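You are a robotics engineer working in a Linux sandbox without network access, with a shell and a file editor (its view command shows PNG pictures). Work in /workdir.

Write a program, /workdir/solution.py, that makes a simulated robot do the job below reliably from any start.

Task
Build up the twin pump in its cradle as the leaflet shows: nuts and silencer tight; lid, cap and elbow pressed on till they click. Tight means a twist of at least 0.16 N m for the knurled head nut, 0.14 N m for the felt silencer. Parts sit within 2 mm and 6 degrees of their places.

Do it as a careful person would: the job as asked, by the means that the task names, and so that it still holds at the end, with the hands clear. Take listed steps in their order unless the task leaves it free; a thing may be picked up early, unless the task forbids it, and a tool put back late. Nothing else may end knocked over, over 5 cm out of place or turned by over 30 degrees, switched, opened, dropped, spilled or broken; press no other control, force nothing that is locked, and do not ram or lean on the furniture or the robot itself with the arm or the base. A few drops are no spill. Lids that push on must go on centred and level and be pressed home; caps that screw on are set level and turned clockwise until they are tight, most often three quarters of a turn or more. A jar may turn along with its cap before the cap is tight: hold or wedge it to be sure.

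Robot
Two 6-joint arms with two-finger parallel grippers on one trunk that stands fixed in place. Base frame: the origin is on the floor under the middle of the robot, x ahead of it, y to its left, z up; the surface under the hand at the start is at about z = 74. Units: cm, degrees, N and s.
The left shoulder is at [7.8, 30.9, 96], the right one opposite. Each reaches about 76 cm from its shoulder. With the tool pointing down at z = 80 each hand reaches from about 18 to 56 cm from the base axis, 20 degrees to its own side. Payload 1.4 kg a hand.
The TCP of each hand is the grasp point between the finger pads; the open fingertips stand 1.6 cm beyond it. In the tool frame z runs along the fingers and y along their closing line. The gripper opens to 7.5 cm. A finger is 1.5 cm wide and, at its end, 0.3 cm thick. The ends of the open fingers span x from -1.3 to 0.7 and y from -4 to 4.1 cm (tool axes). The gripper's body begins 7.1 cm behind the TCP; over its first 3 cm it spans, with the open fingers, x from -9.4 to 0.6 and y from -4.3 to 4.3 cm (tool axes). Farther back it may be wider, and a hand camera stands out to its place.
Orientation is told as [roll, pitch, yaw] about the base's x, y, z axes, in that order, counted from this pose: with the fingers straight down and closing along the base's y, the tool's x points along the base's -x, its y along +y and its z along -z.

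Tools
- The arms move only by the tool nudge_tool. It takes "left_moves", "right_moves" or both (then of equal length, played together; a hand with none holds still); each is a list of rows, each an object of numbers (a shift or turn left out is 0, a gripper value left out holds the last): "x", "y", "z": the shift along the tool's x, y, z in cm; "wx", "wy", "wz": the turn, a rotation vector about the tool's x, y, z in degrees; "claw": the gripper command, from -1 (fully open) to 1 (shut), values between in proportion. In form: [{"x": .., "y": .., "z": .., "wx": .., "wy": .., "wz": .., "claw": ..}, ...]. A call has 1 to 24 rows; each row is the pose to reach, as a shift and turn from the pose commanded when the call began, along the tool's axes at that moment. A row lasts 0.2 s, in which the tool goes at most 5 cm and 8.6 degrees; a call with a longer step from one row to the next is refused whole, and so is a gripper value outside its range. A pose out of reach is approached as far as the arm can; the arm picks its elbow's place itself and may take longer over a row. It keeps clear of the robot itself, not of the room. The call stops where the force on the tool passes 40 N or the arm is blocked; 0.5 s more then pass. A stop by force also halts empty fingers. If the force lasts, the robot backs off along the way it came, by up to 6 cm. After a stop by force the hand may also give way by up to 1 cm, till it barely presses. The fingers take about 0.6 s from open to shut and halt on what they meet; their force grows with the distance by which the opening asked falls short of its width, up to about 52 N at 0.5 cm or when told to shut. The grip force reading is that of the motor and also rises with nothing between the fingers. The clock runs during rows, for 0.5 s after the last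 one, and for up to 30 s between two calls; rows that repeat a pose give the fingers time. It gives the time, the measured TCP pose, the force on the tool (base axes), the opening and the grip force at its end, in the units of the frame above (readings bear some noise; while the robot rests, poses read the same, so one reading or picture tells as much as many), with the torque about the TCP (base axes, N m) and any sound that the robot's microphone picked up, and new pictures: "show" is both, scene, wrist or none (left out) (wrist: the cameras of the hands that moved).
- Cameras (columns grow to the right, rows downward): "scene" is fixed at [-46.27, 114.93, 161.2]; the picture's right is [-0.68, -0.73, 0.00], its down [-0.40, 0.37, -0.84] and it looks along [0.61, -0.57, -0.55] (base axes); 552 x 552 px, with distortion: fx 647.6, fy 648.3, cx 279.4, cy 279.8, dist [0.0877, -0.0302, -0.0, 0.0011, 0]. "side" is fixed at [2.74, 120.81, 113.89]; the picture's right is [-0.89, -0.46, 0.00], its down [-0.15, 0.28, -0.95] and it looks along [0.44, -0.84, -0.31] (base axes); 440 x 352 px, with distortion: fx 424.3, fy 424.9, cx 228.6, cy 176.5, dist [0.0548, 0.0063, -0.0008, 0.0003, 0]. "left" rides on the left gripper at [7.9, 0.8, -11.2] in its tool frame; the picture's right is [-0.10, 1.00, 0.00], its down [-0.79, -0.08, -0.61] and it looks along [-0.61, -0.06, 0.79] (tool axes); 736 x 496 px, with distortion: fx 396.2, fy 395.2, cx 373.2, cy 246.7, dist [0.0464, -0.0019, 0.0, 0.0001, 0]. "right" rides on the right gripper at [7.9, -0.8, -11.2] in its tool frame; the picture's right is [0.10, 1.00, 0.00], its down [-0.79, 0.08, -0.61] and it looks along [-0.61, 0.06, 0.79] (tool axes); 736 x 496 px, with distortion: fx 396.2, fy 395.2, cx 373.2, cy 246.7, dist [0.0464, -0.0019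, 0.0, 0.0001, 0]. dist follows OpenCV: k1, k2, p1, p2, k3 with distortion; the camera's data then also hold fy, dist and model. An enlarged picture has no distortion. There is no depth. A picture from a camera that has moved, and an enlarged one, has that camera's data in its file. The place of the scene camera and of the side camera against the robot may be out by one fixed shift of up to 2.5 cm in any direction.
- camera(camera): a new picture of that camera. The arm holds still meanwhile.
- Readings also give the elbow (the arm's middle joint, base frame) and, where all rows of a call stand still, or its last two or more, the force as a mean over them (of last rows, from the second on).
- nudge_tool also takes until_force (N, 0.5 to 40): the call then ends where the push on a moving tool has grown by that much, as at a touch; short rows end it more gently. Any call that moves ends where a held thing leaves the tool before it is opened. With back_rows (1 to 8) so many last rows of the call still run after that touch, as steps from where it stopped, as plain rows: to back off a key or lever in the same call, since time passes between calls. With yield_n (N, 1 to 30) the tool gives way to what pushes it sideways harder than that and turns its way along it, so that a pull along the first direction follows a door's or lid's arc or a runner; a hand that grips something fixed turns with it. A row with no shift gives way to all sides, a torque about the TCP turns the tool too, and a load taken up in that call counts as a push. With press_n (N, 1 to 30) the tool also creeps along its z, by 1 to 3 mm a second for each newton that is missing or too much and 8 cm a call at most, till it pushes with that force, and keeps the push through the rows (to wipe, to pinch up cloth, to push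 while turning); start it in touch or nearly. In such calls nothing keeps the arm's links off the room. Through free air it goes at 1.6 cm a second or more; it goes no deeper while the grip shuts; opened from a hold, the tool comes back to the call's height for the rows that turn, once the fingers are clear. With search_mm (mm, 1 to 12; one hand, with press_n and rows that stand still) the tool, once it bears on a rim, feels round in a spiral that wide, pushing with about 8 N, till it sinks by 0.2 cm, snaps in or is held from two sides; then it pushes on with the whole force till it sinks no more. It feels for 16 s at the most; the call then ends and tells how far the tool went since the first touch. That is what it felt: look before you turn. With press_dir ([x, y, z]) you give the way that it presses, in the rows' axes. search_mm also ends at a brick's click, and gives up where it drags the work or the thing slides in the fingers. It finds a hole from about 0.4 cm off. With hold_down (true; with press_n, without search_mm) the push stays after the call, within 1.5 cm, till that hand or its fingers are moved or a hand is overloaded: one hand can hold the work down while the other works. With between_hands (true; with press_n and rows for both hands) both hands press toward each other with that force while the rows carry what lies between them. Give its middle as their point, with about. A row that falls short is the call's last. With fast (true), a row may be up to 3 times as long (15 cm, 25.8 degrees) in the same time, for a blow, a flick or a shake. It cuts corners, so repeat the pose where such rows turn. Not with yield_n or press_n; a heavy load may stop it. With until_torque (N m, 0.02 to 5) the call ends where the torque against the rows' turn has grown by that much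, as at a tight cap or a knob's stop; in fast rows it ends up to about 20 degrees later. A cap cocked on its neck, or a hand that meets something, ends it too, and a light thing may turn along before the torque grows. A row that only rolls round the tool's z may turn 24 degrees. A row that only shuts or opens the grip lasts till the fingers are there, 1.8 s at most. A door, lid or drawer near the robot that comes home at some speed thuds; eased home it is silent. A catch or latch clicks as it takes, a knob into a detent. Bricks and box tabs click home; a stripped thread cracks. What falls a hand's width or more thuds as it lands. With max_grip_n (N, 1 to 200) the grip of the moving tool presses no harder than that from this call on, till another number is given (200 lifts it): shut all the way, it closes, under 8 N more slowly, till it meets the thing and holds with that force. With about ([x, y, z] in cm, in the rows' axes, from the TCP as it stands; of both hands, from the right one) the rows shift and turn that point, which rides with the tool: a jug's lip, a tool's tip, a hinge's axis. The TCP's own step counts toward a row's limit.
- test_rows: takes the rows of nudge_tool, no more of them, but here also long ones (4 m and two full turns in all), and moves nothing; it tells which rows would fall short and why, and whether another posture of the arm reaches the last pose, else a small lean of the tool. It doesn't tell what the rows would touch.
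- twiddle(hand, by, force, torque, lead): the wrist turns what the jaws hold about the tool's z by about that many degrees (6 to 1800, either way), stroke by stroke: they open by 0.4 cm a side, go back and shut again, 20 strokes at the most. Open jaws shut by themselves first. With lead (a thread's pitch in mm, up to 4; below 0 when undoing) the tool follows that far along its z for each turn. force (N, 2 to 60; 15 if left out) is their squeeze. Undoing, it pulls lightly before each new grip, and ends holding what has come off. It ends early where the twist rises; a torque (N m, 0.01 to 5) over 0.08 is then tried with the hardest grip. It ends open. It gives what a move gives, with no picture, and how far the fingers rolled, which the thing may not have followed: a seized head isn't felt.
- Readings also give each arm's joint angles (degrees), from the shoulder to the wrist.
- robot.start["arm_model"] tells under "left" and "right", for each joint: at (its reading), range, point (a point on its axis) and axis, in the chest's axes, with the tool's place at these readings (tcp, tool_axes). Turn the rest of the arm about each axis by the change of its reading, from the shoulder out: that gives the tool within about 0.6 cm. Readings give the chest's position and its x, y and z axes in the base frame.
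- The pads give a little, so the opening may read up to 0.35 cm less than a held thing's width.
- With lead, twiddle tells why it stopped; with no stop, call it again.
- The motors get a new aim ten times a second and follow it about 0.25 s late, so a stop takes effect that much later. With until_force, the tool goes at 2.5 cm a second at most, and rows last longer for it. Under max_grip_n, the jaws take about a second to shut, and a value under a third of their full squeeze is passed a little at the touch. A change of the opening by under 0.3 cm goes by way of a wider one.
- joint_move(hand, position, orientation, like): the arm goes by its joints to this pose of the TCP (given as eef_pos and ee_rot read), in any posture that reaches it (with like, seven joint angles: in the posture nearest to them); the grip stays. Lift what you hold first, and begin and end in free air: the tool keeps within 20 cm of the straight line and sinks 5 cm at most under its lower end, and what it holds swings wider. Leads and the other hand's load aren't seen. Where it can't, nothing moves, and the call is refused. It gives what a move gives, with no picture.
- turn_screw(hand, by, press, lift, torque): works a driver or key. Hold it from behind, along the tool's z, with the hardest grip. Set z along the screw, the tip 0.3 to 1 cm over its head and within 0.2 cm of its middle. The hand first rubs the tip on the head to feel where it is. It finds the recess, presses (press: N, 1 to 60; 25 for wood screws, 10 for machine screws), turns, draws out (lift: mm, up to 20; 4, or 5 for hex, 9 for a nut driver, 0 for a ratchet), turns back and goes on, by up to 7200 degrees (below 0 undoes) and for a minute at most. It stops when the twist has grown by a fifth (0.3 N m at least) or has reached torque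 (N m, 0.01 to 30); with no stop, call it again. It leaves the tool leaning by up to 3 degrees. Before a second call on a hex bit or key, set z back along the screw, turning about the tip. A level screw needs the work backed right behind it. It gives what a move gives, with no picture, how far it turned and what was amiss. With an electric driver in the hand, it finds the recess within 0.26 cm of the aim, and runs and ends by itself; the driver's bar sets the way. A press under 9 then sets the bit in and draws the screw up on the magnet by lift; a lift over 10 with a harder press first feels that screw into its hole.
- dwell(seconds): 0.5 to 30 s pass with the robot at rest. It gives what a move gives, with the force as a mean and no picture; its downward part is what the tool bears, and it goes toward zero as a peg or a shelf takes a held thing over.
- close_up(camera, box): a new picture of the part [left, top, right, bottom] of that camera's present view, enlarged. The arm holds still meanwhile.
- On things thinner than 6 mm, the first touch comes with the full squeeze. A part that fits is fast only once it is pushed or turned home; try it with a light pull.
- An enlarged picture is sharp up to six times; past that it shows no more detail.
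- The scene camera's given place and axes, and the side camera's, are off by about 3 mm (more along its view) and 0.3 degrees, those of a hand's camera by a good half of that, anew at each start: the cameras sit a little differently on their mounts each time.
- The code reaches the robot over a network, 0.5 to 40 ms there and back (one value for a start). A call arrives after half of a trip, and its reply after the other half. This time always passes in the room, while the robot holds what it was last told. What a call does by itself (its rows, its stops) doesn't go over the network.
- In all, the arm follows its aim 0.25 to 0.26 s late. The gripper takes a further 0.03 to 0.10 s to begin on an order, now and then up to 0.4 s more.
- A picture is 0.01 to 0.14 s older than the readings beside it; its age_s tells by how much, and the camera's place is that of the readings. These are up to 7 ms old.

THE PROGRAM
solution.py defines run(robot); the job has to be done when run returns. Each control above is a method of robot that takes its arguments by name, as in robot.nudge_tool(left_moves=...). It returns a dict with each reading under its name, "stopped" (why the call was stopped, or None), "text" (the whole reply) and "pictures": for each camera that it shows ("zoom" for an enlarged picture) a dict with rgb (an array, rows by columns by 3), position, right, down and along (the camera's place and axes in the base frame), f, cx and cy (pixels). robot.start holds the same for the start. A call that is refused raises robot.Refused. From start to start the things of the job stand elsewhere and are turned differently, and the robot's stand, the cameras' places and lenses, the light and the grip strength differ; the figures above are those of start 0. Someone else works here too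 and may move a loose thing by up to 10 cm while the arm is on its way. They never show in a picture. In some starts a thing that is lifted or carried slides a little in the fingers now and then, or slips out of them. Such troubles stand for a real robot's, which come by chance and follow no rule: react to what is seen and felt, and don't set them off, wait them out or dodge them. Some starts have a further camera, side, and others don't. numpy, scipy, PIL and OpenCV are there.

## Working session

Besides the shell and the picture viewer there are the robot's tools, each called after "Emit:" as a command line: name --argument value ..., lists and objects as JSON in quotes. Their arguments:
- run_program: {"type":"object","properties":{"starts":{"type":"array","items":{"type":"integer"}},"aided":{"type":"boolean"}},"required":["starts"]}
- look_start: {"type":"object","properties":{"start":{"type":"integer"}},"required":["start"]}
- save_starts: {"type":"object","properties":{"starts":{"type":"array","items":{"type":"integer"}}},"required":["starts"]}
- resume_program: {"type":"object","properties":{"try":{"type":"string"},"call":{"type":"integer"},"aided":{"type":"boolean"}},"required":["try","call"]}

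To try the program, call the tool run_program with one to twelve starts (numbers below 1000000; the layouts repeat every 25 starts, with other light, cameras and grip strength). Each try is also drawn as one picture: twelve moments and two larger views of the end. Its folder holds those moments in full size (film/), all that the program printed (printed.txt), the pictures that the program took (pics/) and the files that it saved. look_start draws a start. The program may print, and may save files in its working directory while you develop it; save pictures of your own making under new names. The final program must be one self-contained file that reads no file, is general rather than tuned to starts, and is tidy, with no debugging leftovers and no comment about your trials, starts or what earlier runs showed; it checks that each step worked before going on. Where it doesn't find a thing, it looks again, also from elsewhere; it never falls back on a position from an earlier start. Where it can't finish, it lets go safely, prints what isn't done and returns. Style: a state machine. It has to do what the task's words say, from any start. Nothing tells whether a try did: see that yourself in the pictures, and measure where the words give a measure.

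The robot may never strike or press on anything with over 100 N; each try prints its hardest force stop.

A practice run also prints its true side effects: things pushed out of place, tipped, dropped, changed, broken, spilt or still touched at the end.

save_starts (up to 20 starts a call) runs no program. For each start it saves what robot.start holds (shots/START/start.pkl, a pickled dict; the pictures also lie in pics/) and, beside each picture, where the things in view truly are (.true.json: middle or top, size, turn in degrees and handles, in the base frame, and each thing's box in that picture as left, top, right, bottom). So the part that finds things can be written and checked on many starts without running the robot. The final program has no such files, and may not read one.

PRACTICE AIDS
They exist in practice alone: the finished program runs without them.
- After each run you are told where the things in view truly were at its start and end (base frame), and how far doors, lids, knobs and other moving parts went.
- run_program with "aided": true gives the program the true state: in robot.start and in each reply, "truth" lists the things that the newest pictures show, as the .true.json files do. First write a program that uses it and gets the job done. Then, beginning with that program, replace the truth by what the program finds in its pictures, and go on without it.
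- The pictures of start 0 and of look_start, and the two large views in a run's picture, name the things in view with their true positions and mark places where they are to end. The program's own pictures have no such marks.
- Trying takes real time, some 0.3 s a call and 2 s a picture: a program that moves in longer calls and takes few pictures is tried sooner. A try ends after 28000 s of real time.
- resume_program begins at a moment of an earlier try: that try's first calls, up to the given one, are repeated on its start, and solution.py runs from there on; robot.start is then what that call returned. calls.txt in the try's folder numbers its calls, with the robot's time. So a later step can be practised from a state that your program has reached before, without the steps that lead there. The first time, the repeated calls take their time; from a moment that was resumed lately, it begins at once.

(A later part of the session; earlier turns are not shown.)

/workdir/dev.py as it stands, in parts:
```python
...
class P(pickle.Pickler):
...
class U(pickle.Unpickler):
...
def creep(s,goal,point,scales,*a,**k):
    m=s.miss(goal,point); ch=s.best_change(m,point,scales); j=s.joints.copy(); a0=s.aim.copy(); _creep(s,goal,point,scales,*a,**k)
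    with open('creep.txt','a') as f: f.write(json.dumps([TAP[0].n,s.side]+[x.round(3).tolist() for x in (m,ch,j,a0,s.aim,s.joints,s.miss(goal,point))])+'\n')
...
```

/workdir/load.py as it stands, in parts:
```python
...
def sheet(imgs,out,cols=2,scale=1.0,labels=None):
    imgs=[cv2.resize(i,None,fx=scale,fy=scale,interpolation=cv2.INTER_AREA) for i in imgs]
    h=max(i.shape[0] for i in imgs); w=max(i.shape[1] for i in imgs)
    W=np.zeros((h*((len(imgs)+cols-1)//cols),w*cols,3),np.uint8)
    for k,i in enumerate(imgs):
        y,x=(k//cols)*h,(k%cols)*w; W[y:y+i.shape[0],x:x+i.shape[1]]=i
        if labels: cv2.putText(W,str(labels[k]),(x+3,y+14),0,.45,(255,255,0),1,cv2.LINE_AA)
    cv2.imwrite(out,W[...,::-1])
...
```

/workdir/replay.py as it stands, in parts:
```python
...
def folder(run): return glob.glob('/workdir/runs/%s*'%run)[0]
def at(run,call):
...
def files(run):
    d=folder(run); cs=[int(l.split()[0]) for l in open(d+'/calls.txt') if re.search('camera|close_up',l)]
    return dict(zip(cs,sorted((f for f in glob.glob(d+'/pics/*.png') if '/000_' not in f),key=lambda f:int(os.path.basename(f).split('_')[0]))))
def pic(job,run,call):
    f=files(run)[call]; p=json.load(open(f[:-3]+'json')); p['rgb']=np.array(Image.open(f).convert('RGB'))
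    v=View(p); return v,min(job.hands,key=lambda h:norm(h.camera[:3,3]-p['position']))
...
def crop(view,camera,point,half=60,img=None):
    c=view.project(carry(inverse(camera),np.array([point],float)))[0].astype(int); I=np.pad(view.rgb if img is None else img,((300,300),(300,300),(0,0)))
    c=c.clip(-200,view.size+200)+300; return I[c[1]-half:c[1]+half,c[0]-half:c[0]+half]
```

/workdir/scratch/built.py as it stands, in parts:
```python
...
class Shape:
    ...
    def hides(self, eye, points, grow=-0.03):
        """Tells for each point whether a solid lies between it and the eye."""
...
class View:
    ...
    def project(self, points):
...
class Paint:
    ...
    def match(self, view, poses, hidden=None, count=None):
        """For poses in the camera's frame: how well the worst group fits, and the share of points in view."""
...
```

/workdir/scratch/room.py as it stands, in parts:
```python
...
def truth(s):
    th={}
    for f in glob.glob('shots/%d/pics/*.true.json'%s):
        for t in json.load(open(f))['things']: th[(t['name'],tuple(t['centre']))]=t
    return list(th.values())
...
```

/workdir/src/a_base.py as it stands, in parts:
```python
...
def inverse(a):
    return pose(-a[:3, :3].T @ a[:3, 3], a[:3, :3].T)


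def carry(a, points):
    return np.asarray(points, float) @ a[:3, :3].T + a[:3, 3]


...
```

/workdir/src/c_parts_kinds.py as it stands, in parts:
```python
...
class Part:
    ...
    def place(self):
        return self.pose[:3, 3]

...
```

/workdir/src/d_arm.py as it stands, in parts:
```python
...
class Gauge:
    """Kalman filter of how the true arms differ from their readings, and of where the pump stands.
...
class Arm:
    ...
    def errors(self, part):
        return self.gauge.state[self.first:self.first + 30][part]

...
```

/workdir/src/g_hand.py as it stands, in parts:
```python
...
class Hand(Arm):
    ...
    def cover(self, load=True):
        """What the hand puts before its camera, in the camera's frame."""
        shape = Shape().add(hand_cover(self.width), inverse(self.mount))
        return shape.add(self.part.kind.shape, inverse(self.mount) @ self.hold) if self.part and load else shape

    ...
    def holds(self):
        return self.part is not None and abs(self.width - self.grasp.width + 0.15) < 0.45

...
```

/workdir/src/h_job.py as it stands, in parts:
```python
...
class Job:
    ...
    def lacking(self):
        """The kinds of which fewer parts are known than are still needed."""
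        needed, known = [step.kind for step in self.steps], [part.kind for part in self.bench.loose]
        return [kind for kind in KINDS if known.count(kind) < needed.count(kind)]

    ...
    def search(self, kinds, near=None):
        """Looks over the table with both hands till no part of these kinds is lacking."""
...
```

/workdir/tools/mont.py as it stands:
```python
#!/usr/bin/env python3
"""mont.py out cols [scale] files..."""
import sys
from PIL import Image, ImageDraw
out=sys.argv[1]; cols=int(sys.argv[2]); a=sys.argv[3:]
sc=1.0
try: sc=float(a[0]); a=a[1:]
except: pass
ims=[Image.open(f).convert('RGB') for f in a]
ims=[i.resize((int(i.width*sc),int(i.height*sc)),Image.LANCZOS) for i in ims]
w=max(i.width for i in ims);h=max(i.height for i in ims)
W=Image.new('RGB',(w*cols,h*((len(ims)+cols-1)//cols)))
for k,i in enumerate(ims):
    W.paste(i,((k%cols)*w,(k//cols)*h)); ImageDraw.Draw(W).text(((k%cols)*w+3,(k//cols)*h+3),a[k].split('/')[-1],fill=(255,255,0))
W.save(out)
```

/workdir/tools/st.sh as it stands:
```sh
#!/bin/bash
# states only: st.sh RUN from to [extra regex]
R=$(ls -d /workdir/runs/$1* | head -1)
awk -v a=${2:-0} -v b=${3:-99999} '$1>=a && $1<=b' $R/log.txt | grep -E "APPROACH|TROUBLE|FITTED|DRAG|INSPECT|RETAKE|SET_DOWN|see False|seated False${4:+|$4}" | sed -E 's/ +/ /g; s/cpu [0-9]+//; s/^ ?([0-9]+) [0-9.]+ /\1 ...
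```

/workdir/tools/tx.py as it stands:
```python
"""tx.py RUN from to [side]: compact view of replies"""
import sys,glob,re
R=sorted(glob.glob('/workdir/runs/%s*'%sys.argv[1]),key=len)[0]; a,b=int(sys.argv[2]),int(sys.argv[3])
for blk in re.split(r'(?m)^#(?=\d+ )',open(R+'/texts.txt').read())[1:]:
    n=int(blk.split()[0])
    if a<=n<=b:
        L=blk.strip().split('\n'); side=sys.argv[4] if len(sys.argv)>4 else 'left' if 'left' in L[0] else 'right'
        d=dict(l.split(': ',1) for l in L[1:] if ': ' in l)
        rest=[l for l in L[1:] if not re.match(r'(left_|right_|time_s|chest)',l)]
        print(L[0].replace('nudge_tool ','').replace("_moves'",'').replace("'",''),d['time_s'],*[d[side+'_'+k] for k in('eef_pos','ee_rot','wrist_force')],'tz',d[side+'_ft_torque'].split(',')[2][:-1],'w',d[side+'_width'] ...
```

```bash
cd /workdir && cat > tools/watch.py <<'E'
"""watch.py RUN x y z from to [max] [halfcm]: crops of all pictures that show this point"""
from replay import *
R=sys.argv[1]; P=np.array(sys.argv[2:5],float); a,b=int(sys.argv[5]),int(sys.argv[6]); mx=int(sys.argv[7]) if len(sys.argv)>7 else 24; hc=float(sys.argv[8]) if len(sys.argv)>8 else 4
ims=[];L=[]
for c,f in files(R).items():
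    if not a<=c<=b: continue
    p=json.load(open(f[:-3]+'json')); d=P-p['position']; z=d@p['along']
    if z<3 or z>60: continue
    u,v=p['f']*(d@p['right'])/z+p['cx'],p['f']*(d@p['down'])/z+p['cy']; w,h=Image.open(f).size
    if not(-.1*w<u<1.1*w and -.1*h<v<1.1*h): continue
    job=at(R,c); view,hand=pic(job,R,c); q=view.project(carry(inverse(hand.camera),P[None]))
    if not view.holds(q)[0] or hand.cover(False).hides(np.zeros(3),carry(inverse(hand.camera),P[None]),0.0)[0]: continue
    ims.append(cv2.resize(crop(view,hand.camera,P,min(int(hc*p['f']/z),240)),(150,150))); L.append(c)
k=np.unique(np.linspace(0,len(ims)-1,mx).round().astype(int)); sheet([ims[i] for i in k],'tmp.png',8,1,[L[i] for i in k]); print(L)
E
./py tools/watch.py 028_start124 39.1 51 74.7 15 1690
```

```text
[16, 26, 28, 41, 155, 157, 487, 497, 518, 533, 944, 1153, 1163, 1184, 1193, 1201, 1209, 1216, 1224, 1232, 1241, 1248, 1274, 1282, 1298, 1306, 1314, 1322, 1329, 1336, 1352, 1361, 1377, 1385, 1400, 1423, 1430, 1437, 1445, 1453, 1460, 1467, 1475, 1483, 1490, 1497, 1506, 1527, 1550, 1560, 1570, 1572, 1575, 1578, 1581, 1584, 1587, 1589, 1591, 1594, 1597, 1602, 1604, 1607, 1610, 1612, 1614, 1616, 1622, 1635, 1654, 1670, 1673, 1676, 1678, 1681, 1684, 1687, 1689]
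```

View /workdir/tmp.png

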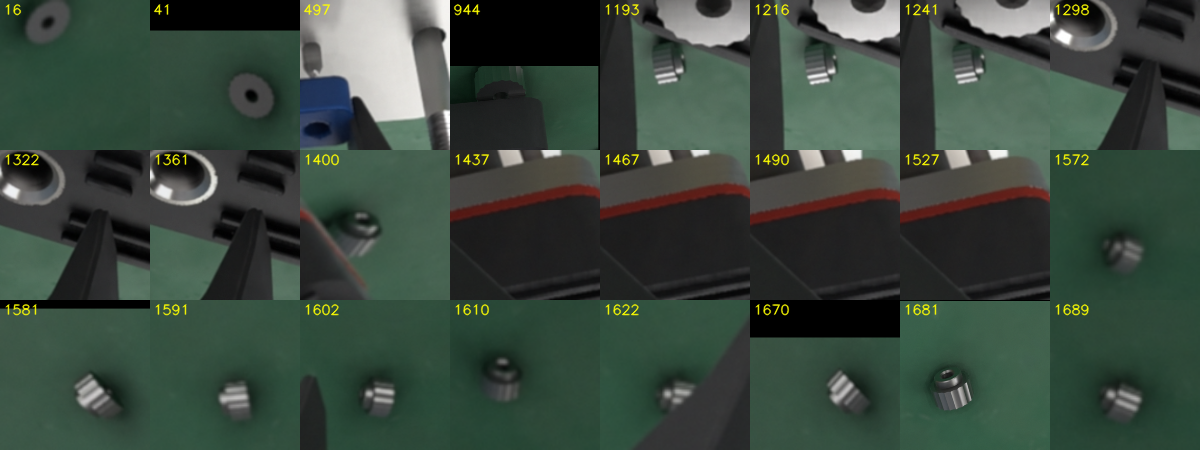

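```bash
cd /workdir && cat > tools/known.py <<'E'
"""known.py RUN: changes in the list of loose parts between checkpoints"""
from replay import *
R=sys.argv[1]; a,b=(int(sys.argv[2]),int(sys.argv[3])) if len(sys.argv)>2 else (0,9999); prev=None
for n in sorted(int(os.path.basename(f)[:-4]) for f in glob.glob(folder(R)+'/ck/*.pkl')):
    if not a<=n<=b: continue
    job=U(open('%s/ck/%d.pkl'%(folder(R),n),'rb')).load()
    if job.state not in('approach',): continue
    lack=[k.name for k in job.lacking()]
    if lack!=prev: print(n,'lacking',lack,[tuple(p.place[:2].round().astype(int).tolist()) for p in job.bench.loose if p.kind is NUT])
    prev=lack
E
for s in 100 101 103 105 106 109 113 114 118 119 122 124; do echo == $s; ./py tools/known.py 028_start$s | cut -c1-130| head -5; done
```

```text
== 100
57 lacking [] [(58, 48), (37, -17), (52, 14), (26, 35)]
410 lacking ['nut'] [(37, -17), (52, 14), (26, 35)]
416 lacking [] [(37, -17), (58, 48), (61, 75), (52, 14), (26, 35)]
== 101
90 lacking ['silencer'] [(54, 38), (52, -21), (43, -25), (54, 71)]
== 103
55 lacking [] [(38, 41), (55, -11), (46, 1), (53, 61)]
== 105
54 lacking [] [(44, -12), (24, 39), (55, 32), (34, 26)]
== 106
52 lacking [] [(49, 42), (32, 5), (51, -7), (51, 71)]
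== 109
53 lacking [] [(24, -27), (38, -12), (25, 47), (47, 76)]
== 113
44 lacking [] [(56, 35), (42, 2), (73, 60), (57, 20)]
== 114
54 lacking [] [(39, 59), (44, 80), (19, 4), (20, -7)]
== 118
83 lacking ['silver head'] [(39, 49), (54, 65), (24, -7), (45, -19)]
== 119
59 lacking [] [(48, 57), (38, 37), (20, -5), (43, -1)]
== 122
51 lacking [] [(44, -5), (49, 17), (44, -4), (52, -5), (39, 64)]
== 124
41 lacking [] [(49, 2), (32, 6), (33, 39), (34, 38)]
```

```bash
cd /workdir
W=125 tools/st.sh 028_start118 425 720 "hold|grip 0.00|INSERT|bear .-0. -0. -7" | sed -n '1,24p'; ./py tools/tx.py 028_start118 444 444 left | cut -c1-300; cd runs; ../py ../tools/mont.py /workdir/tmp.png 4 0.45 $(ls 028_start118/ov/* | awk -F'[/_]' '($4>=630 && $4<=680)' | head -8)
```

```text
425 AP left valve plate at [52.1 48.1] tilt 10 cost 1.0 -> seat 
428 see False [52.08 48.09 74. ] 108.23 tips [52.2 47.78 82.91]
432 AP left valve plate at [54.6 48.9] tilt 0 cost 3.1 -> seat 
435 see False [54.59 48.93 74. ] -71.80 tips [56.47 49.55 83.42]
439 AP left valve plate at [54.5 49. ] tilt 0 cost 4.5 -> seat 
444 TROUBLE take
449 AP left valve plate at [56.1 49.3] tilt 15 cost -0.3 -> drag [-2.9 -0.8] dip 0.6 
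452 DRAG valve plate 
471 AP left valve plate at [51.5 48.2] tilt 20 cost 1.4 -> seat 
486 grip 0.00 -> 5.53 49.90
489 hold [0.02 0.01 0.01 1.15 -0.17 0. ]
489 INSERT valve plate 
494 hold [0. 0.01 0.03 1.3 -0.12 0.01]
502 bear [-0. -0. -7.] [-0.16 -5.96 16.73 0.63 0.61 0.51] [1. -1.9 1.7] 2
509 bear [-0. -0. -7.] [-0.19 -6.01 14.52 0.32 -0.08 0.37] [5.4 -0.9 2.6] 2
522 hold [-0. 0.02 0.03 1.29 -0.12 -0.02]
534 bear [-0. -0. -7.] [-0.21 -6.06 17.25 0.23 0.11 -0.34] [3.3 -0.7 4. ] 2
541 bear [-0. -0. -7.] [-0.2 -5.99 15.02 0.1 -0.78 -0.23] [-1.1 1.3 -1.3] 2
548 bear [-0. -0. -7.] [-0.2 -6.05 13.99 -0.23 -1.57 -0.39] [3.6 -1.1 6.4] 2
553 FITTED valve plate [-0.03 -5.99 13.99 0.04 0.12 -0.29]
553 AP left reed valve at [45.5 12.3] tilt 0 cost 0.9 -> seat 
567 grip 0.00 -> 1.10 50.10
570 hold [-0. -0.01 -0.01 -0.03 0.42 0.2 ]
570 INSERT reed valve 
444 {left: 6} 592.0 [57.36, 49.49, 78.67] [5.1, -0.5, -70.8] [14.6, 4.3, -2.0] tz  0.01 w 7.08 0.1 left joints allow a turn about the tool's z of: [30.0, 0.0] | stops so far: 1, the hardest at 40 N | stopped in row 4 (left hand): the force on the tool passed its limit at 40 N (the readings are from 
```

View /workdir/tmp.png

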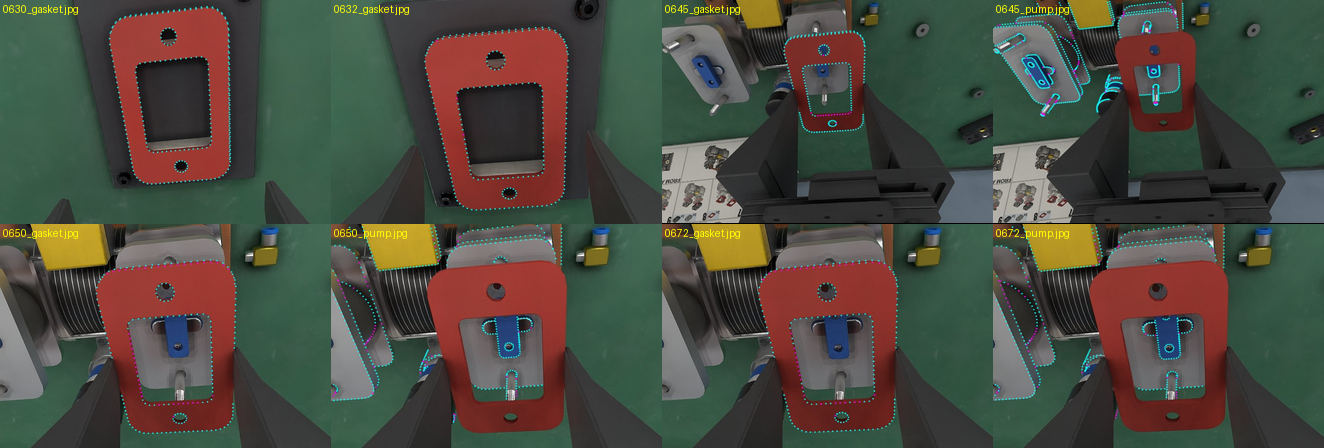

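```bash
cd /workdir && W=110 tools/st.sh 028_start118 627 672 "hold|grip 0.00|bear|sink|fit |settle F" | head -42; ./py tools/tx.py 028_start118 442 444 left | cut -c1-120; grep -A22 "^#444 " runs/028_start118/texts.txt | grep -i stopped | cut -c1-400; cd runs; ../py ../tools/mont.py /workdir/tmp.png 4 0.45 $(ls 028_start118/ov/* | awk -F'[/_]' '($4>=426 && $4<=448)' | grep -v pump| head -4)
```

```text
627 fit pump 0.75 383 [0.05 -0.14 0.05 -0.13 -0.1 -0.1 ]
627 fit reed valve 0.99 115 [0.04 0. 0.12 0.34 0.3 -0.39]
627 FITTED reed valve [-0.04 -6. 15.02 -0.34 -0.29 179.61]
627 AP left gasket at [33.8 68.5] tilt 0 cost 1.9 -> seat 
630 fit gasket 0.98 253 [-0.18 0.11 0.01 0.04 -0.04 0.34]
632 fit gasket 0.96 226 [0.17 -0.08 -0.08 -0.02 0.02 -0.39]
637 settle False [-0.1 0.15 0.04 0.92 0.6 0.3 ]
640 settle False [-0.12 -0.06 -0.17 0.31 0.35 -0.08]
642 grip 0.00 -> 5.48 50.30
645 fit gasket 0.89 205 [0.01 0.02 0.02 0.64 -0.57 -0.15]
645 hold [-0.12 0.02 -0.14 0.8 -0.22 -0.2 ]
645 fit pump 0.86 880 [0.03 -0.01 -0.02 -0.07 -0.03 0.26]
650 fit gasket 0.83 204 [0.01 0. 0.03 0.84 0.45 -0. ]
650 hold [-0.11 0.02 -0.11 1.64 0.23 -0.19]
650 fit pump 0.83 471 [-0.02 0.06 -0.07 -0.04 -0.09 0.08]
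655 settle False [-0.07 0.08 -0.44 0.36 0. -0.17]
656 sink 0.25 0.43 [0.02 6.03 18.78 -0.03 0.8 -0.17] [1.2 0.6 1.5] 2
657 sink 0.25 0.16 [-0.01 6.04 18.62 0.14 1.19 0.63] [-1.6 -0.5 1. ] 2
658 sink 0.25 -0.39 [0.01 6.05 19.01 -0.02 -1.18 0.48] [10.1 -0.4 2.9] 2
659 bear [-0. -0. -5.] [-0.09 6.04 18.9 0.05 -0.89 0.52] [3.9 0.6 1.7] 2
660 bear [-0. -0. -7.] [-0.19 6.05 18.69 -0. -0.7 0.56] [1.7 0. 1.6] 2
661 bear [0. 0. 0.] [-0.23 6.03 18.77 0.05 -0.7 0.53] [-0.6 -0.5 -2.1] 2
671 settle False [0.03 -0.18 0.06 -0.43 -0.39 0.02]
672 fit gasket 0.84 204 [-0. -0. 0. 0.2 0.14 0.01]
672 hold [-0.11 0.02 -0.11 1.84 0.37 -0.18]
672 fit pump 0.84 466 [0.05 0.06 -0.07 -0.03 -0.14 0.23]
442 {left: 2} 590.4 [57.93, 49.43, 84.19] [8.8, -0.5, -70.9] [4.4, 1.2, -1.2] tz  0.03 w 7.08 0.1 left joints allow a tu
444 {left: 6} 592.0 [57.36, 49.49, 78.67] [5.1, -0.5, -70.8] [14.6, 4.3, -2.0] tz  0.01 w 7.08 0.1 left joints allow a t
stopped in row 4 (left hand): the force on the tool passed its limit at 40 N (the readings are from after the stop); the commanded pose is now the measured one
```

View /workdir/tmp.png

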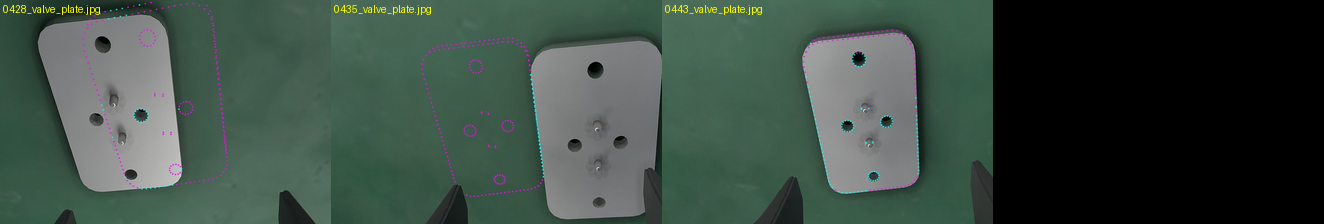

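```bash
cd /workdir && cat > tools/cr.py <<'E'
import sys,json,glob,numpy as np
np.set_printoptions(precision=2,suppress=True,linewidth=200,floatmode='fixed',sign=' ')
for l in open(glob.glob('/workdir/runs/%s*'%sys.argv[1])[0]+'/creep.txt'):
    n,s,m,ch,j,a0,a1,j1,m1=[np.array(x) for x in json.loads(l)]
    if int(sys.argv[2])<=n<=int(sys.argv[3]): print(n,'want',ch,'got',j1-j,'lag',a1-j1); last=j1
print(last)
E
./py tools/cr.py 028_start118 646 671; ./py - <<'E'
from replay import *
for s in (118,103,109,124,100):
    job=at('028_start%d'%s,650); h=job.fitter
    print(s,'zero',h.errors(Gauge.ZERO).round(1),'fr',h.friction,'sag',h.sag)
E
./py tools/tx.py 028_start118 433 434 left | cut -c1-120;  grep -A22 -E "^#(434|442|444) " runs/028_start118/texts.txt | grep -E "left_joint|reach"
```

```text
646 want [ 0.00  1.46 -1.67  2.23 -2.04  0.59] got [ 0.21  0.73 -2.07  2.39 -1.17  0.80] lag [ 0.12  3.06 -0.65  0.78 -1.02  0.23]
647 want [ 0.00  1.03  0.00  0.27 -0.38 -0.14] got [ 0.02  1.00 -0.19  0.51 -0.36 -0.18] lag [ 0.10  2.68 -0.46  0.67 -0.89 -0.65]
649 want [ 0.00  0.98  0.00  0.00 -0.19  0.00] got [-0.06  0.36  0.67 -0.52 -0.20 -0.26] lag [-0.33  2.97  0.21 -0.40 -0.90 -0.48]
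651 want [-0.60  0.18  0.00  0.00 -1.09 -0.30] got [-0.78  0.39 -0.08  0.04 -0.90 -0.28] lag [-0.23  2.68  0.29 -0.44 -0.83 -0.65]
652 want [ 0.00  0.00  0.00  0.00 -0.54 -0.25] got [ 0.12  0.01 -0.02  0.00  0.10  0.02] lag [-0.35  2.67  0.31 -0.44 -1.31 -0.91]
653 want [ 0.00  0.00  0.00  0.00 -0.33  0.00] got [ 0.00 -0.08  0.16 -0.05 -0.51 -0.19] lag [-0.35  2.75  0.15 -0.39 -1.00 -0.71]
654 want [ 0.00 -0.23  0.00  0.00  0.14  0.00] got [-0.10 -1.26 -0.17  0.08  0.91 -0.19] lag [-0.25  1.01  0.32 -0.48  0.08 -0.52]
655 want [ 0.00  1.12  0.00  0.00 -0.89  0.16] got [ 0.10  0.27  0.22 -0.24 -1.06  0.39] lag [-0.35  3.18  0.11 -0.24 -0.86  0.16]
663 want [ 0.00  2.08 -2.40  2.18  0.00 -0.51] got [ 0.05  1.54 -2.75  2.23  0.11 -0.46] lag [-0.05  2.90 -0.62  0.81 -0.20 -0.71]
664 want [ 0.00  0.80  0.00  0.31  0.00  0.00] got [-0.04  0.50  0.08  0.33 -0.05  0.06] lag [-0.02  2.88 -0.70  0.83 -0.16 -0.77]
666 want [ 0.00  0.95  0.00  0.00 -0.30  0.00] got [ 0.01  0.38  0.07 -0.11 -0.60 -0.29] lag [-0.07  2.99  0.40 -0.52 -0.71 -0.44]
667 want [ 0.00  0.55  0.00  0.00  0.24  0.32] got [ 0.01  0.37  0.21 -0.14  0.76  0.51] lag [-0.08  2.95  0.19 -0.38  0.12  0.16]
668 want [ 0.00  0.00  0.00  0.00 -0.34  0.00] got [-0.04  0.16  0.07 -0.09 -0.79  0.06] lag [-0.04  2.79  0.12 -0.29 -0.56  0.11]
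669 want [ 0.00 -0.19  0.00  0.00  0.19 -0.25] got [ 0.06 -1.13 -0.37  0.27  0.62 -0.23] lag [-0.10  0.93  0.49 -0.56  0.17 -0.73]
670 want [ 0.00  1.20  0.00  0.00 -0.16  0.00] got [ 0.09  0.61  0.19 -0.18 -0.27 -0.01] lag [-0.19  2.92  0.30 -0.39 -0.87 -0.72]
671 want [ 0.00  0.48  0.00  0.00  0.20  0.00] got [-0.20  0.47  0.23 -0.22  0.42 -0.10] lag [ 0.01  2.74  0.08 -0.17  0.33 -0.62]
[-4.61 17.40 91.60 67.18 88.38 -3.21]
118 zero [-0.8  0.4  0.5  3.9  0.5 -1.2] fr [0.25 1.13 0.53 0.55 0.64 0.49] sag [-0.15  1.2  -0.52  0.39  0.49 -0.13]
103 zero [-0.5  0.7  0.5 -3.1 -1.6  0.9] fr [0.18 0.84 0.49 0.39 0.37 0.4 ] sag [-0.05 -0.07 -0.66  0.48 -0.03  0.05]
109 zero [-0.3  1.  -0.1  0.3  0.3  5.6] fr [0.23 0.99 0.58 0.53 0.42 0.37] sag [ 0.2  -0.02 -0.36  0.11  0.16  0.12]
124 zero [ 1.7 -0.3  0.6 -4.   2.4  2.2] fr [0.18 0.94 0.55 0.38 0.4  0.38] sag [ 0.05  0.1  -0.45  0.17  0.02 -0.04]
100 zero [ 0.4 -0.1  1.  -4.7  0.3 -0.5] fr [0.3  0.94 0.45 0.45 0.4  0.33] sag [ 0.12 -0.26  0.12 -0.19  0.05  0.06]
433 {left: 1} 570.3 [52.01, 49.56, 102.29] [24.3, 2.5, -73.6] [6.2, 1.5, 2.6] tz  0.07 w 7.08 0.1 left joints allow a tu
434 {left: 7} 572.5 [57.84, 49.37, 85.51] [9.3, -0.3, -71.2] [-16.2, -3.4, -1.9] tz  -0.08 w 7.08 0.0 left joints allow 
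left_joint angles: [-15.9, 68.1, 0.0, 27.9, 74.7, 90.2, -87.1]
left_joint angles: [-16.0, 69.7, 0.0, 27.7, 73.8, 90.0, -86.9]
left_joint angles: [-16.3, 76.0, 0.0, 27.2, 71.6, 89.8, -87.0]
```

```bash
cd /workdir && ./py tools/cr.py 028_start118 395 424 | tail -3 | cut -c1-170; cat > tools/ins.py <<'E'
"""ins.py RUNS: every insertion attempt that ended high: kind, first and last pose"""
import sys,re,glob
for d in sorted(sum([glob.glob('/workdir/runs/%s*'%a) for a in sys.argv[2:]],[])):
    kind=None;rows=[];hold=''
    for l in open(d+'/log.txt'):
        m=re.match(r' *(\d+) +\S+ ([A-Z_]+) (.*?) +(left|right|cpu)',l)
        if m: kind=m.group(3) if m.group(2)=='INSERT' else None
        if 'APPROACH' in l: t=re.search(r'tilt (\S+)',l).group(1)
        if ' hold ' in l: hold=l.split('hold')[1].strip(); rows=[]
        m=re.search(r'(sink|bear) (.*)\[(.*)\] \[(.*)\] (\d+)$',l)
        if m and kind and re.search(sys.argv[1],kind):
            if '[0. 0. 0.]' in m.group(2) and rows and rows[-1][0]=='bear' and ('-7' in rows[-1][2]):
                f=lambda r:' '.join(r[1].split()); s=[r for r in rows if r[0]=='sink']
                print(d[-3:],l.split()[0],kind[:6],'t'+t,'|',f(s[-1]),'|',f(rows[-1])[:18],'| h',' '.join(hold.split())); rows=[]
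            else: rows.append((m.group(1),m.group(3),m.group(2)))
E
./py tools/ins.py pipe 028; ./py tools/ins.py nut 028_start103;  ./py tools/ins.py silver 028_start124
```

```text
399 want [ 0.00  0.00  0.00  0.00 -0.16  1.22] got [ 0.07  0.11 -0.06 -0.15 -0.22  1.31] lag [ 0.12  0.86 -0.80  0.23 -0.26  0.51]
400 want [ 0.00  0.00  0.00  0.29  0.43 -0.69] got [ 0.05  0.15 -0.53  0.95  0.78 -0.89] lag [ 0.08  0.71 -0.26  0.18  0.48 -0.18]
[-15.35  72.06  37.88  53.66  80.90 -98.88]
100 1715 pipe t0 | 0.09 -0.03 16.67 -0.33 -0.52 -0.38 | 0.15 -0. 16.64 -0. | h [ 0.07 -0.03 0.1 -0.38 -1.19 -0.32]
103 2056 pipe t0 | -0.07 -0.09 16.86 -0.47 -0.1 -0.3 | -0.04 0.02 16.83 - | h [ 0.02 -0.07 0.09 0.25 -0.45 0.16]
103 2072 pipe t0 | -0.1 0.06 16.8 -0.23 0.67 -0.02 | -0.08 0.12 16.75 0 | h [ 0.03 -0.07 0.12 -0.18 -0.81 0.2 ]
103 2086 pipe t0 | -0.05 -0. 16.8 -0.59 -0.11 -0.29 | -0.06 -0. 16.78 -0 | h [ 0.05 -0.1 0.13 -0.51 -1. 0.07]
103 2104 pipe t0 | -0.09 -0.11 16.77 -0.28 0.76 -0.64 | -0.13 0.03 16.75 - | h [ 0.01 -0.08 0.14 -0.61 -0.36 0.23]
103 2131 pipe t0 | -0.01 -0.05 16.86 -0.37 0.95 -0.57 | -0.05 0.02 16.83 - | h [ 0.05 -0.07 0.14 0.29 -1.01 0.07]
103 2145 pipe t0 | -0.04 -0.13 16.83 -0.17 1.11 -0.09 | -0.02 0.07 16.79 0 | h [ 0.07 -0.08 0.16 -0.03 -1.2 -0. ]
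103 2155 pipe t0 | -0.06 -0.04 16.86 -0.33 0.01 -0.04 | -0.08 0.1 16.78 -0 | h [ 0.06 -0.09 0.17 -0.3 -1.25 0.17]
103 2173 pipe t0 | 0.1 0.07 16.86 0.37 0.14 0.38 | 0.07 0.09 16.8 0.5 | h [ 0.08 -0.09 0.18 0.04 -1.48 -0.03]
103 2224 pipe t0 | -0.01 0.02 16.68 0.57 -0.01 0.22 | -0.01 0.07 16.63 0 | h [ 0.07 0.01 0.07 -0.47 -1.07 -0.02]
109 1552 pipe t10 | 0.05 0.04 16.78 -0.09 0.84 0.6 | 0.05 0.13 16.76 0. | h [ 0.12 0.09 0.21 1.29 -2.23 0.05]
109 1570 pipe t10 | -0. -0.04 16.8 0.39 0.3 0.6 | 0.08 0.13 16.79 0. | h [ 0.13 0.08 0.27 1.23 -2.29 0.02]
109 1587 pipe t10 | 0.1 0.09 16.79 0.74 -0.27 0.59 | 0.07 0.08 16.75 0. | h [ 0.14 0.13 0.3 1.72 -2.55 0.04]
109 1607 pipe t10 | 0.13 -0.02 16.88 -0.08 -0.46 0.29 | 0.01 0.03 16.83 0. | h [ 0.14 0.07 0.33 1.32 -2.53 -0.06]
109 1631 pipe t10 | 0.14 0.01 16.9 0.29 -0.53 0.05 | 0.13 0.03 16.86 0. | h [ 0.18 0.17 0.31 2.36 -3.27 0.01]
109 1646 pipe t10 | 0.07 -0.07 16.96 0. -0.23 0.03 | 0.06 -0.01 16.86 0 | h [ 0.18 0.11 0.31 2.25 -3.21 -0.02]
109 1666 pipe t10 | 0.05 -0.05 16.89 0.65 -0.27 0.03 | 0.06 0.1 16.86 0.6 | h [ 0.18 0.16 0.35 2.62 -3.35 -0. ]
109 1690 pipe t10 | 0.06 -0.14 16.99 0.3 0.4 -0.13 | 0.05 -0.01 16.95 0 | h [ 0.2 0.17 0.39 2.99 -3.72 -0.01]
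109 1744 pipe t0 | 0.13 0. 16.6 -0.36 0.36 -0.12 | 0.12 0.12 16.58 -0 | h [-0.12 0. 0.18 0.46 1.96 -0.41]
119 1657 pipe t10 | 0.05 0. 16.58 0.96 0.58 -0.29 | -0.09 0.03 16.54 1 | h [ 0.17 0.33 0.08 2.56 -2.73 -0.15]
122 1779 pipe t10 | 0.08 0.05 16.75 0.39 -0.44 -0.31 | -0.01 0.01 16.62 0 | h [-0.21 0.13 -0.03 0.9 3.23 0.1 ]
103 1146 nut t10 | 3.42 6.1 18.02 -0.15 0.86 60.34 | 3.41 6.1 18. -0.15 | h [-0.28 -0.01 -0.45 -0.06 1.21 0.09]
103 1279 nut t10 | -3.5 5.98 17.95 0.29 0.22 59.81 | -3.5 6.03 17.94 0. | h [-0.05 -0. -0.16 -0.07 0.49 -0.03]
103 1436 nut t20 | 3.38 -5.89 17.93 -0.16 0.09 30.41 | 3.3 -6.02 17.9 -0. | h [ 0.34 -0. 0.17 -0.01 -0.45 0.07]
103 1583 nut t40 | -3.38 -6.13 18.27 0.61 0.28 45.21 | -3.44 -6.12 18.25  | h [-0.02 -0.01 0.24 -0.34 0.36 -0.03]
103 1599 nut t40 | -3.19 -6.04 18.4 -0.24 -0.67 45.15 | -3.43 -6.24 18.24  | h [ 0.01 -0. 0.23 -0.33 0.25 -0.04]
103 1616 nut t40 | -3.35 -5.97 18.28 0.7 0.97 45.15 | -3.43 -6.1 18.26 0 | h [ 0.02 -0.01 0.23 -0.27 0.15 -0.04]
103 1636 nut t40 | -3.35 -5.96 18.25 0.47 0.4 45.18 | -3.46 -6.1 18.21 0 | h [ 0.04 -0.01 0.22 -0.26 0.08 -0.04]
103 1656 nut t40 | -3.35 -5.93 18.27 0.87 0.51 44.96 | -3.47 -6.07 18.23  | h [ 0.04 -0.01 0.22 -0.15 0.13 -0.05]
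103 1675 nut t40 | -3.37 -6.03 18.25 0.65 0.6 45.16 | -3.46 -6.12 18.2 0 | h [ 0.05 -0. 0.22 -0.04 0.02 -0.05]
103 1691 nut t40 | -3.39 -5.92 18.26 1.1 -0.22 45.53 | -3.45 -5.96 18.22  | h [ 0.05 -0. 0.22 0.04 0.08 -0.06]
103 1709 nut t40 | -3.33 -5.91 18.28 0.11 0.14 45.32 | -3.45 -6.08 18.25  | h [ 0.06 -0. 0.22 0.02 0.04 -0.06]
103 1753 nut t0 | -3.37 -6.01 18.01 0.21 0.61 89.76 | -3.38 -6.03 17.98  | h [ 0.02 -0.02 -0.1 -0.37 0.6 0.01]
124 1032 silver t10 | -0.09 -5.98 15.29 0.73 2.37 179.62 | 0.02 -5.77 15.38 1 | h [ 0.08 -0.01 0.12 -0.34 0.34 0.08]
124 1058 silver t10 | -0.06 -6.03 15.29 0.45 1.66 179.96 | -0.03 -5.82 15.39  | h [ 0.06 -0.01 0.11 -0.26 1.16 0.11]
124 1079 silver t10 | -0.04 -5.98 15.25 0.54 1.33 179.26 | 0. -5.77 15.33 1.0 | h [ 0.07 -0.01 0.11 -0.24 1.17 0.11]
124 1104 silver t10 | -0.06 -6.05 15.28 0.34 1.45 179.83 | -0.02 -5.84 15.36  | h [ 0.06 -0.01 0.11 -0.17 1.26 0.1 ]
124 1135 silver t10 | -0.04 -5.86 15.24 -0.38 0.83 180. | -0.02 -5.88 15.24  | h [ 0.07 -0.01 0.11 -0.18 1.25 0.09]
```

```bash
cd /workdir && for s in 100 101 103 109 114 119 122 124; do echo -n "$s "; grep -E "FITTED (sleeve|valve|gasket|black|silver)" runs/028_start$s/log.txt | sed -E 's/.*FITTED (.).*\[ *(.*)\]/\1 \2/; s/ +/ /g' | awk '{printf "%s(%.2f,%.2f,%.2f|%.1f,%.1f) ",$1,$2,($3>0?$3-6:$3+6),$4,$5,$6}'; echo; done; ./py - <<'E'
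import json,glob
for r in('103','124'):
  for f in sorted(glob.glob('runs/028_start%s/ck/*.truth.json'%r),key=lambda f:int(f.split('/')[-1].split('.')[0]))[3:14]:
    print(r,f.split('/')[-1][:-11],[(t['name'][:6],t['centre'],t['tilt']) for t in json.load(open(f)) if t['centre'][2]>80 and ('plate' in t['name'] or 'sleeve' in t['name']) and (t['centre'][1]>21 if r=='103' else t['centre'][1]<26)])
E
```

```text
100 s(-0.03,0.07,10.62|-0.7,2.4) s(0.05,-0.01,10.65|-0.7,2.0) v(-0.08,0.01,13.96|0.1,-0.1) v(-0.07,-0.01,13.95|0.1,0.0) g(-0.10,-0.02,14.96|-0.0,0.1) g(-0.10,0.03,14.93|0.1,0.1) b(-0.00,-0.02,15.23|0.2,0.0) s(-0.02,0.05,15.23|-0.1,0.1) 
101 s(-0.05,-0.02,10.62|-0.7,2.1) s(-0.07,-0.01,10.61|-0.3,2.7) v(-0.04,-0.03,13.94|-0.0,0.3) v(-0.07,0.04,13.92|-0.1,0.2) g(-0.05,-0.04,14.94|0.1,0.3) g(0.03,-0.01,14.98|-0.0,0.4) b(-0.07,0.01,15.22|-0.1,0.1) s(-0.00,0.02,15.23|-0.1,0.2) 
103 s(-0.02,-0.02,10.63|-0.6,2.0) s(0.02,0.06,10.73|-0.0,-0.7) v(-0.06,-0.05,13.94|0.0,0.2) v(-0.04,0.01,13.94|-0.1,0.2) g(0.02,0.09,14.98|0.2,0.3) g(-0.11,0.07,14.93|0.1,0.1) b(-0.07,-0.03,15.29|-0.0,0.2) s(-0.06,-0.05,15.23|0.1,0.1) 
109 s(-0.02,-0.04,10.63|-0.9,2.1) s(0.03,0.04,10.61|-0.7,2.1) v(-0.04,0.01,13.96|0.0,0.2) v(-0.02,0.02,13.93|-0.1,0.3) g(-0.08,0.06,14.90|-0.1,0.1) g(-0.09,0.02,14.91|-0.0,0.2) b(-0.04,0.01,15.20|-0.0,0.1) s(-0.00,-0.02,15.23|-0.0,0.2) 
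114 s(-0.01,-0.04,10.63|-1.1,1.7) s(-0.03,-0.03,10.69|-0.9,1.9) v(-0.01,-0.02,13.94|0.1,0.3) v(-0.03,-0.07,13.95|0.1,0.2) g(-0.12,0.01,14.96|0.2,-0.2) g(-0.09,0.00,14.97|0.0,0.1) b(-0.02,-0.03,15.24|0.2,0.1) s(-0.05,0.02,15.24|0.1,0.3) 
119 s(0.00,0.03,10.61|-0.8,2.1) s(0.03,0.03,10.60|-0.5,2.5) v(-0.04,0.01,13.94|-0.0,0.1) v(0.02,0.05,13.93|-0.1,0.3) g(-0.07,0.09,14.89|-0.2,0.2) g(-0.05,0.06,14.89|-0.1,0.2) b(-0.05,0.02,15.16|-0.4,0.1) s(-0.06,-0.03,15.23|0.0,0.3) 
122 s(0.00,-0.04,10.73|0.1,-0.6) s(-0.06,-0.03,10.61|-0.8,2.6) v(-0.00,0.04,13.95|-0.1,0.2) v(0.00,0.04,13.96|-0.1,0.3) g(-0.06,-0.07,14.89|-0.1,-0.3) g(-0.08,0.00,14.94|-0.1,0.0) b(-0.02,-0.04,15.19|0.1,-0.1) s(0.00,-0.04,15.26|0.0,0.3) 
124 s(-0.01,-0.04,10.68|-0.5,1.6) s(-0.02,-0.04,10.67|-1.3,0.9) v(-0.08,-0.05,13.95|0.0,0.2) v(-0.07,0.05,13.96|-0.0,0.2) g(-0.11,-0.01,14.93|-0.2,0.2) g(-0.09,0.07,14.93|0.1,0.2) b(-0.08,-0.01,15.21|-0.2,0.1) s(-0.06,-0.01,15.28|-0.1,0.3) 
103 337 [('twin c', [43.0, 27.0, 86.6], 0)]
103 382 [('twin c', [43.0, 27.0, 86.6], 0)]
103 424 [('twin c', [43.0, 27.0, 86.6], 0), ('pegged', [43.0, 26.9, 89.0], 0)]
103 531 [('twin c', [43.0, 27.0, 86.6], 0), ('pegged', [43.0, 26.9, 89.0], 0)]
103 606 [('twin c', [43.0, 27.0, 86.6], 0), ('pegged', [43.0, 26.9, 89.0], 0)]
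103 646 [('twin c', [43.0, 27.0, 86.6], 0), ('pegged', [43.0, 26.9, 89.0], 0)]
103 681 [('twin c', [43.0, 27.0, 86.6], 0), ('pegged', [43.0, 26.9, 89.0], 0)]
103 750 [('twin c', [43.0, 27.0, 86.6], 0), ('pegged', [43.0, 26.9, 89.0], 0)]
103 1036 [('twin c', [43.0, 27.3, 86.7], 0), ('pegged', [43.0, 27.2, 89.2], 0)]
103 1107 [('twin c', [43.0, 27.3, 86.7], 0), ('pegged', [43.0, 27.2, 89.2], 0)]
103 1245 [('twin c', [43.0, 27.3, 86.7], 1), ('pegged', [43.0, 27.2, 89.3], 3)]
124 232 []
124 269 [('twin c', [43.0, 20.0, 86.6], 0)]
124 338 [('twin c', [43.0, 20.0, 86.6], 0)]
124 472 [('twin c', [43.0, 20.0, 86.6], 0), ('pegged', [43.0, 20.1, 89.0], 0)]
124 533 [('twin c', [43.0, 20.0, 86.6], 0), ('pegged', [42.9, 20.1, 89.0], 0)]
124 598 [('twin c', [43.0, 20.0, 86.6], 0), ('pegged', [43.0, 20.1, 89.0], 0)]
124 639 [('twin c', [43.0, 20.0, 86.6], 0), ('pegged', [43.0, 20.1, 89.0], 0)]
124 706 [('twin c', [43.0, 20.0, 86.6], 0), ('pegged', [43.0, 20.1, 89.0], 0)]
124 994 [('twin c', [43.0, 20.0, 86.6], 0), ('pegged', [42.9, 20.1, 89.0], 0)]
124 1139 [('twin c', [43.0, 20.0, 86.6], 0), ('pegged', [43.0, 20.1, 89.0], 0)]
124 1259 [('twin c', [43.0, 20.0, 86.6], 0), ('pegged', [43.0, 20.1, 89.0], 0)]
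```

```bash
cd /workdir && awk '$1>=975 && $1<=1036' runs/028_start103/log.txt | grep -E "sink|bear|hold|INSERT" | sed -E 's/ +/ /g; s/^ ?([0-9]+) [0-9.]+ /\1 /; s/\[ /[/g' | cut -c1-90 | tail -22; ./py - <<'E'
import glob,re
for d in sorted(glob.glob('runs/028_*')):
    on=False;out=[]
    for l in open(d+'/log.txt'):
        if 'RETEST' in l and 'end' not in l and 'failed' not in l: on=True; rows=[]
        elif 'RETEST' in l:
            if on and rows:
                # after the grip: yaw:torque
                out.append(' '.join(rows))
            on=False
        elif on and 'grip 0.00' in l: rows.append('|')
        elif on and 'swing' in l and float(re.search(r' w (\S+)',l).group(1))<2.5:
            rows.append('%s:%s'%(round(float(re.search(r'yaw (\S+)',l).group(1))),re.search(r'tq (\S+)',l).group(1)[1:]))
        elif on and 'swing' in l: rows.append('(%d)'%round(float(re.search(r'yaw (\S+)',l).group(1))))
    for o in out: print(d[-3:],o[:170])
E
```

```text
989 sink 0.60 1.25 [-0.11 6.09 15.93 0.74 3.05 -0.08] [6.7 0.4 0.5] 2
990 sink 0.60 0.51 [-0.07 6.09 15.42 0.75 2.84 -0.08] [10.2 -0.3 1.4] 2
991 sink 0.42 0.08 [-0.05 6.13 15.33 0.85 2.87 -0.07] [-2.1 1.4 8.1] 2
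992 sink 0.33 -0.00 [-0.05 6.1 15.34 0.65 2.87 -0.1 ] [-1.4 1.5 8.4] 2
993 bear [-0. -0. -5.] [0.1 6.28 15.47 0.77 4.12 0.17] [-1.5 -1.2 -0.7] 2
994 bear [-0. -0. -7.] [0.31 6.36 15.47 1. 5.01 0.16] [-3.1 -0.6 0.8] 2
995 bear [0. 0. 0.] [0.44 6.4 15.58 1.13 6.19 0.16] [-10.1 0.8 -8. ] 2
1007 hold [0.15 0. 0. 0.12 -2.53 -0.05]
1014 hold [0.15 -0. 0. 0.09 -2.52 -0.06]
1020 sink 0.25 0.04 [0.06 5.96 18.69 -0.58 0.25 -0.04] [-10. -0.2 -6.6] 2
1021 sink 0.25 0.12 [0.03 5.92 18.58 -0.42 0.45 -0.16] [-5.9 0.3 -2.8] 2
1022 sink 0.25 0.27 [0.16 6.03 18.31 -0.12 0.95 0.09] [-10.8 1.2 -6.2] 2
1023 sink 0.25 0.00 [0.12 6.11 18.3 -0.12 0.94 0.23] [-2.5 -0.2 -3. ] 2
1024 bear [-0. -0. -5.] [-0.05 6.03 17.69 -0.01 1.42 0.05] [1.9 -0.2 -0.1] 2
1025 bear [0. 0. 0.] [-0.05 6.04 17.68 -0.02 1.48 0.12] [3.3 0.4 -0.7] 2
1026 sink 0.60 1.02 [-0.06 6.08 16.65 0.01 0.66 0.13] [9.7 -0.9 -0.2] 2
1027 sink 0.60 0.96 [-0.07 6.07 15.69 0.04 0.45 0.01] [13. 0.1 -0.1] 2
1028 sink 0.60 0.35 [-0.05 6.1 15.34 0.04 0.68 0.03] [3.2 0.9 0.6] 2
1029 sink 0.34 0.03 [-0.07 6.11 15.31 0.04 0.78 0.02] [-2.4 -0.2 1.3] 2
1030 bear [-0. -0. -5.] [-0.04 6.12 15.3 0.07 0.68 0.05] [2. 0.2 2.6] 2
1031 bear [-0. -0. -7.] [-0.05 6.14 15.27 0.08 0.48 0.05] [6.2 -0.8 6.9] 2
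1032 bear [0. 0. 0.] [-0.06 6.1 15.28 0.17 0.44 0.05] [-1.8 0.9 -1.8] 2
100 (118) | 117:0.11 117:.41 116:.44 116:.44 116:.42 115:.39 115:.45
100 (99) | 99:0.09 99:.57
101 (119) | 117:0.35 117:.29 116:.24 116:.29 116:.25 116:.28 116:.28 116:.30 116:.33 116:.25 115:.29 115:.24 115:.23 115:.34 115:.40 (122) | 118:0.26 116:.39 114:.49
101 (103) | 102:0.15 102:.53
103 (111) | 110:0.07 109:.61
103 (65) | 64:0.07 62:.49
109 (116) | 115:.01 115:.53
109 (89) | 88:0.12 88:.50
114 (118) | 108:.01 107:.48 106:.70
114 (94) | 93:0.14 92:.55
119 (110) | 110:0.07 110:.60
119 (90) | 89:0.10 88:.56
122 (118) | 117:0.06 116:.61
122 (99) | 98:0.18 97:.47 97:.57
124 (117) | 117:0.10 117:.69
```

```bash
cd /workdir; ./py tools/cr.py 028_start103 970 1019 | cut -c1-160 | sed -n '1,5p;12,15p'; awk '$1>=975 && $1<=989' runs/028_start103/log.txt | grep -E "sink|bear|hold|INSERT" | sed -E 's/ +/ /g; s/^ ?([0-9]+) [0-9.]+ /\1 /; s/\[ /[/g' | cut -c1-90; ./py - <<'E'
from replay import *
for c in (955,975,1036):
    job=at('028_start103',c); h=job.fitter; print(c,job.state,h.friction,h.sag)
E
grep -E "stopped in|out of reach" runs/028_start103/texts.txt | cut -c1-90 | sort | uniq -c | sort -rn | head -5; awk '/^#/{n=$1} /stopped in|out of reach/{print n, substr($0,1,110)}' runs/028_start103/texts.txt | head -4
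```

```text
979 want [ 1.05 -9.31 13.42 -9.60  0.00  0.42] got [ 0.75 -6.48  8.19 -6.10 -0.03  0.46] lag [ 1.02 -5.18  6.98 -5.28  1.40  0.37]
980 want [ 0.29 -3.99  7.13 -5.59  0.00  0.00] got [ 0.37 -2.87  4.89 -3.32  0.09  0.06] lag [ 0.83 -4.70  6.37 -5.32  1.31  0.30]
981 want [ 0.00 -1.72  3.25 -3.33  0.00 -0.13] got [ 0.15 -0.71  1.71 -1.61  0.02 -0.36] lag [ 0.69 -5.03  6.61 -5.71  1.29 -0.37]
983 want [ 0.41 -1.50  4.32 -3.46  0.00  0.00] got [ 0.26 -0.51  2.91 -2.11 -0.21  0.17] lag [ 0.90 -4.31  5.65 -5.14  1.16  0.18]
984 want [ 0.00  0.00  0.00 -0.16  0.00 -0.15] got [ 0.09 -0.07  0.02 -0.26  0.09 -0.41] lag [ 0.81 -4.25  5.62 -4.97  1.06 -0.28]
1002 want [ 0.00  0.00  0.00  0.00  0.00  0.31] got [ 0.01 -0.12  0.11  0.01  0.00  0.01] lag [-0.12 -1.13  0.23 -1.04 -0.08  0.71]
1003 want [ 0.00  0.33 -0.28  0.00  0.00  0.25] got [-0.16  0.23 -0.17 -0.16 -0.06  0.33] lag [ 0.04  0.60 -0.39 -0.88 -0.01  0.53]
1004 want [ 0.00  0.00  0.00  0.00 -0.45 -0.25] got [ 0.08 -0.00 -0.02  0.01 -0.04 -0.42] lag [-0.04  0.61 -0.37 -0.89 -0.24 -0.33]
1005 want [ 0.00  0.14  0.00  0.00 -0.22  0.18] got [ 0.00  0.12  0.09 -0.09  0.12  0.30] lag [-0.04  0.58 -0.46 -0.80 -0.50  0.38]
975 bear [-0. -0. -5.] [0.01 6.17 15.41 1.04 3.77 -0.08] [1.9 0.7 -0.2] 2
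976 bear [-0. -0. -7.] [0.23 6.33 15.41 1.07 4.85 -0.01] [-13.4 1.5 -2.3] 2
977 bear [0. 0. 0.] [0.4 6.41 15.53 1.2 6.13 0. ] [-9.7 0.5 -8.5] 2
985 hold [0.14 0.01 0.01 0.24 -2.41 -0.07]
988 sink 0.25 1.63 [-0.08 6.08 17.18 0.52 3.16 -0.09] [-2.3 0.9 -1.5] 2
989 sink 0.60 1.25 [-0.11 6.09 15.93 0.74 3.05 -0.08] [6.7 0.4 0.5] 2
955 insert [0.26 0.95 0.6  0.75 0.42 0.43] [ 0.21 -1.2   1.   -1.    0.81 -0.22]
975 insert [0.26 0.95 0.6  0.75 0.42 0.43] [ 0.21 -1.2   1.   -1.    0.81 -0.22]
1036 approach [0.34 1.07 0.76 0.62 0.48 0.39] [ 0.33 -0.64  0.56 -0.72  0.06  0.14]
      4 stopped in row 3 (left hand): the torque grew by the amount asked; the commanded pose is n
      1 stopped in row 7 (left hand): the torque grew by the amount asked; the commanded pose is n
      1 stopped in row 5 (left hand): the arm was blocked (hand on something outside); the command
      1 stopped in row 24 (left hand): the torque grew by the amount asked; the commanded pose is 
      1 stopped in row 20 (left hand): the torque grew by the amount asked; the commanded pose is 
#769 stopped in row 5 (left hand): the arm was blocked (hand on something outside); the commanded pose is now the m
#996 left hand out of reach, approached as far as the arm can: row 7 (row 7: joint 4 at its end (1 is at the should
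#1227 stopped in row 3 (left hand): the torque grew by the amount asked; the commanded pose is now the measured one
#1353 stopped in row 20 (left hand): the torque grew by the amount asked; the commanded pose is now the measured one
```

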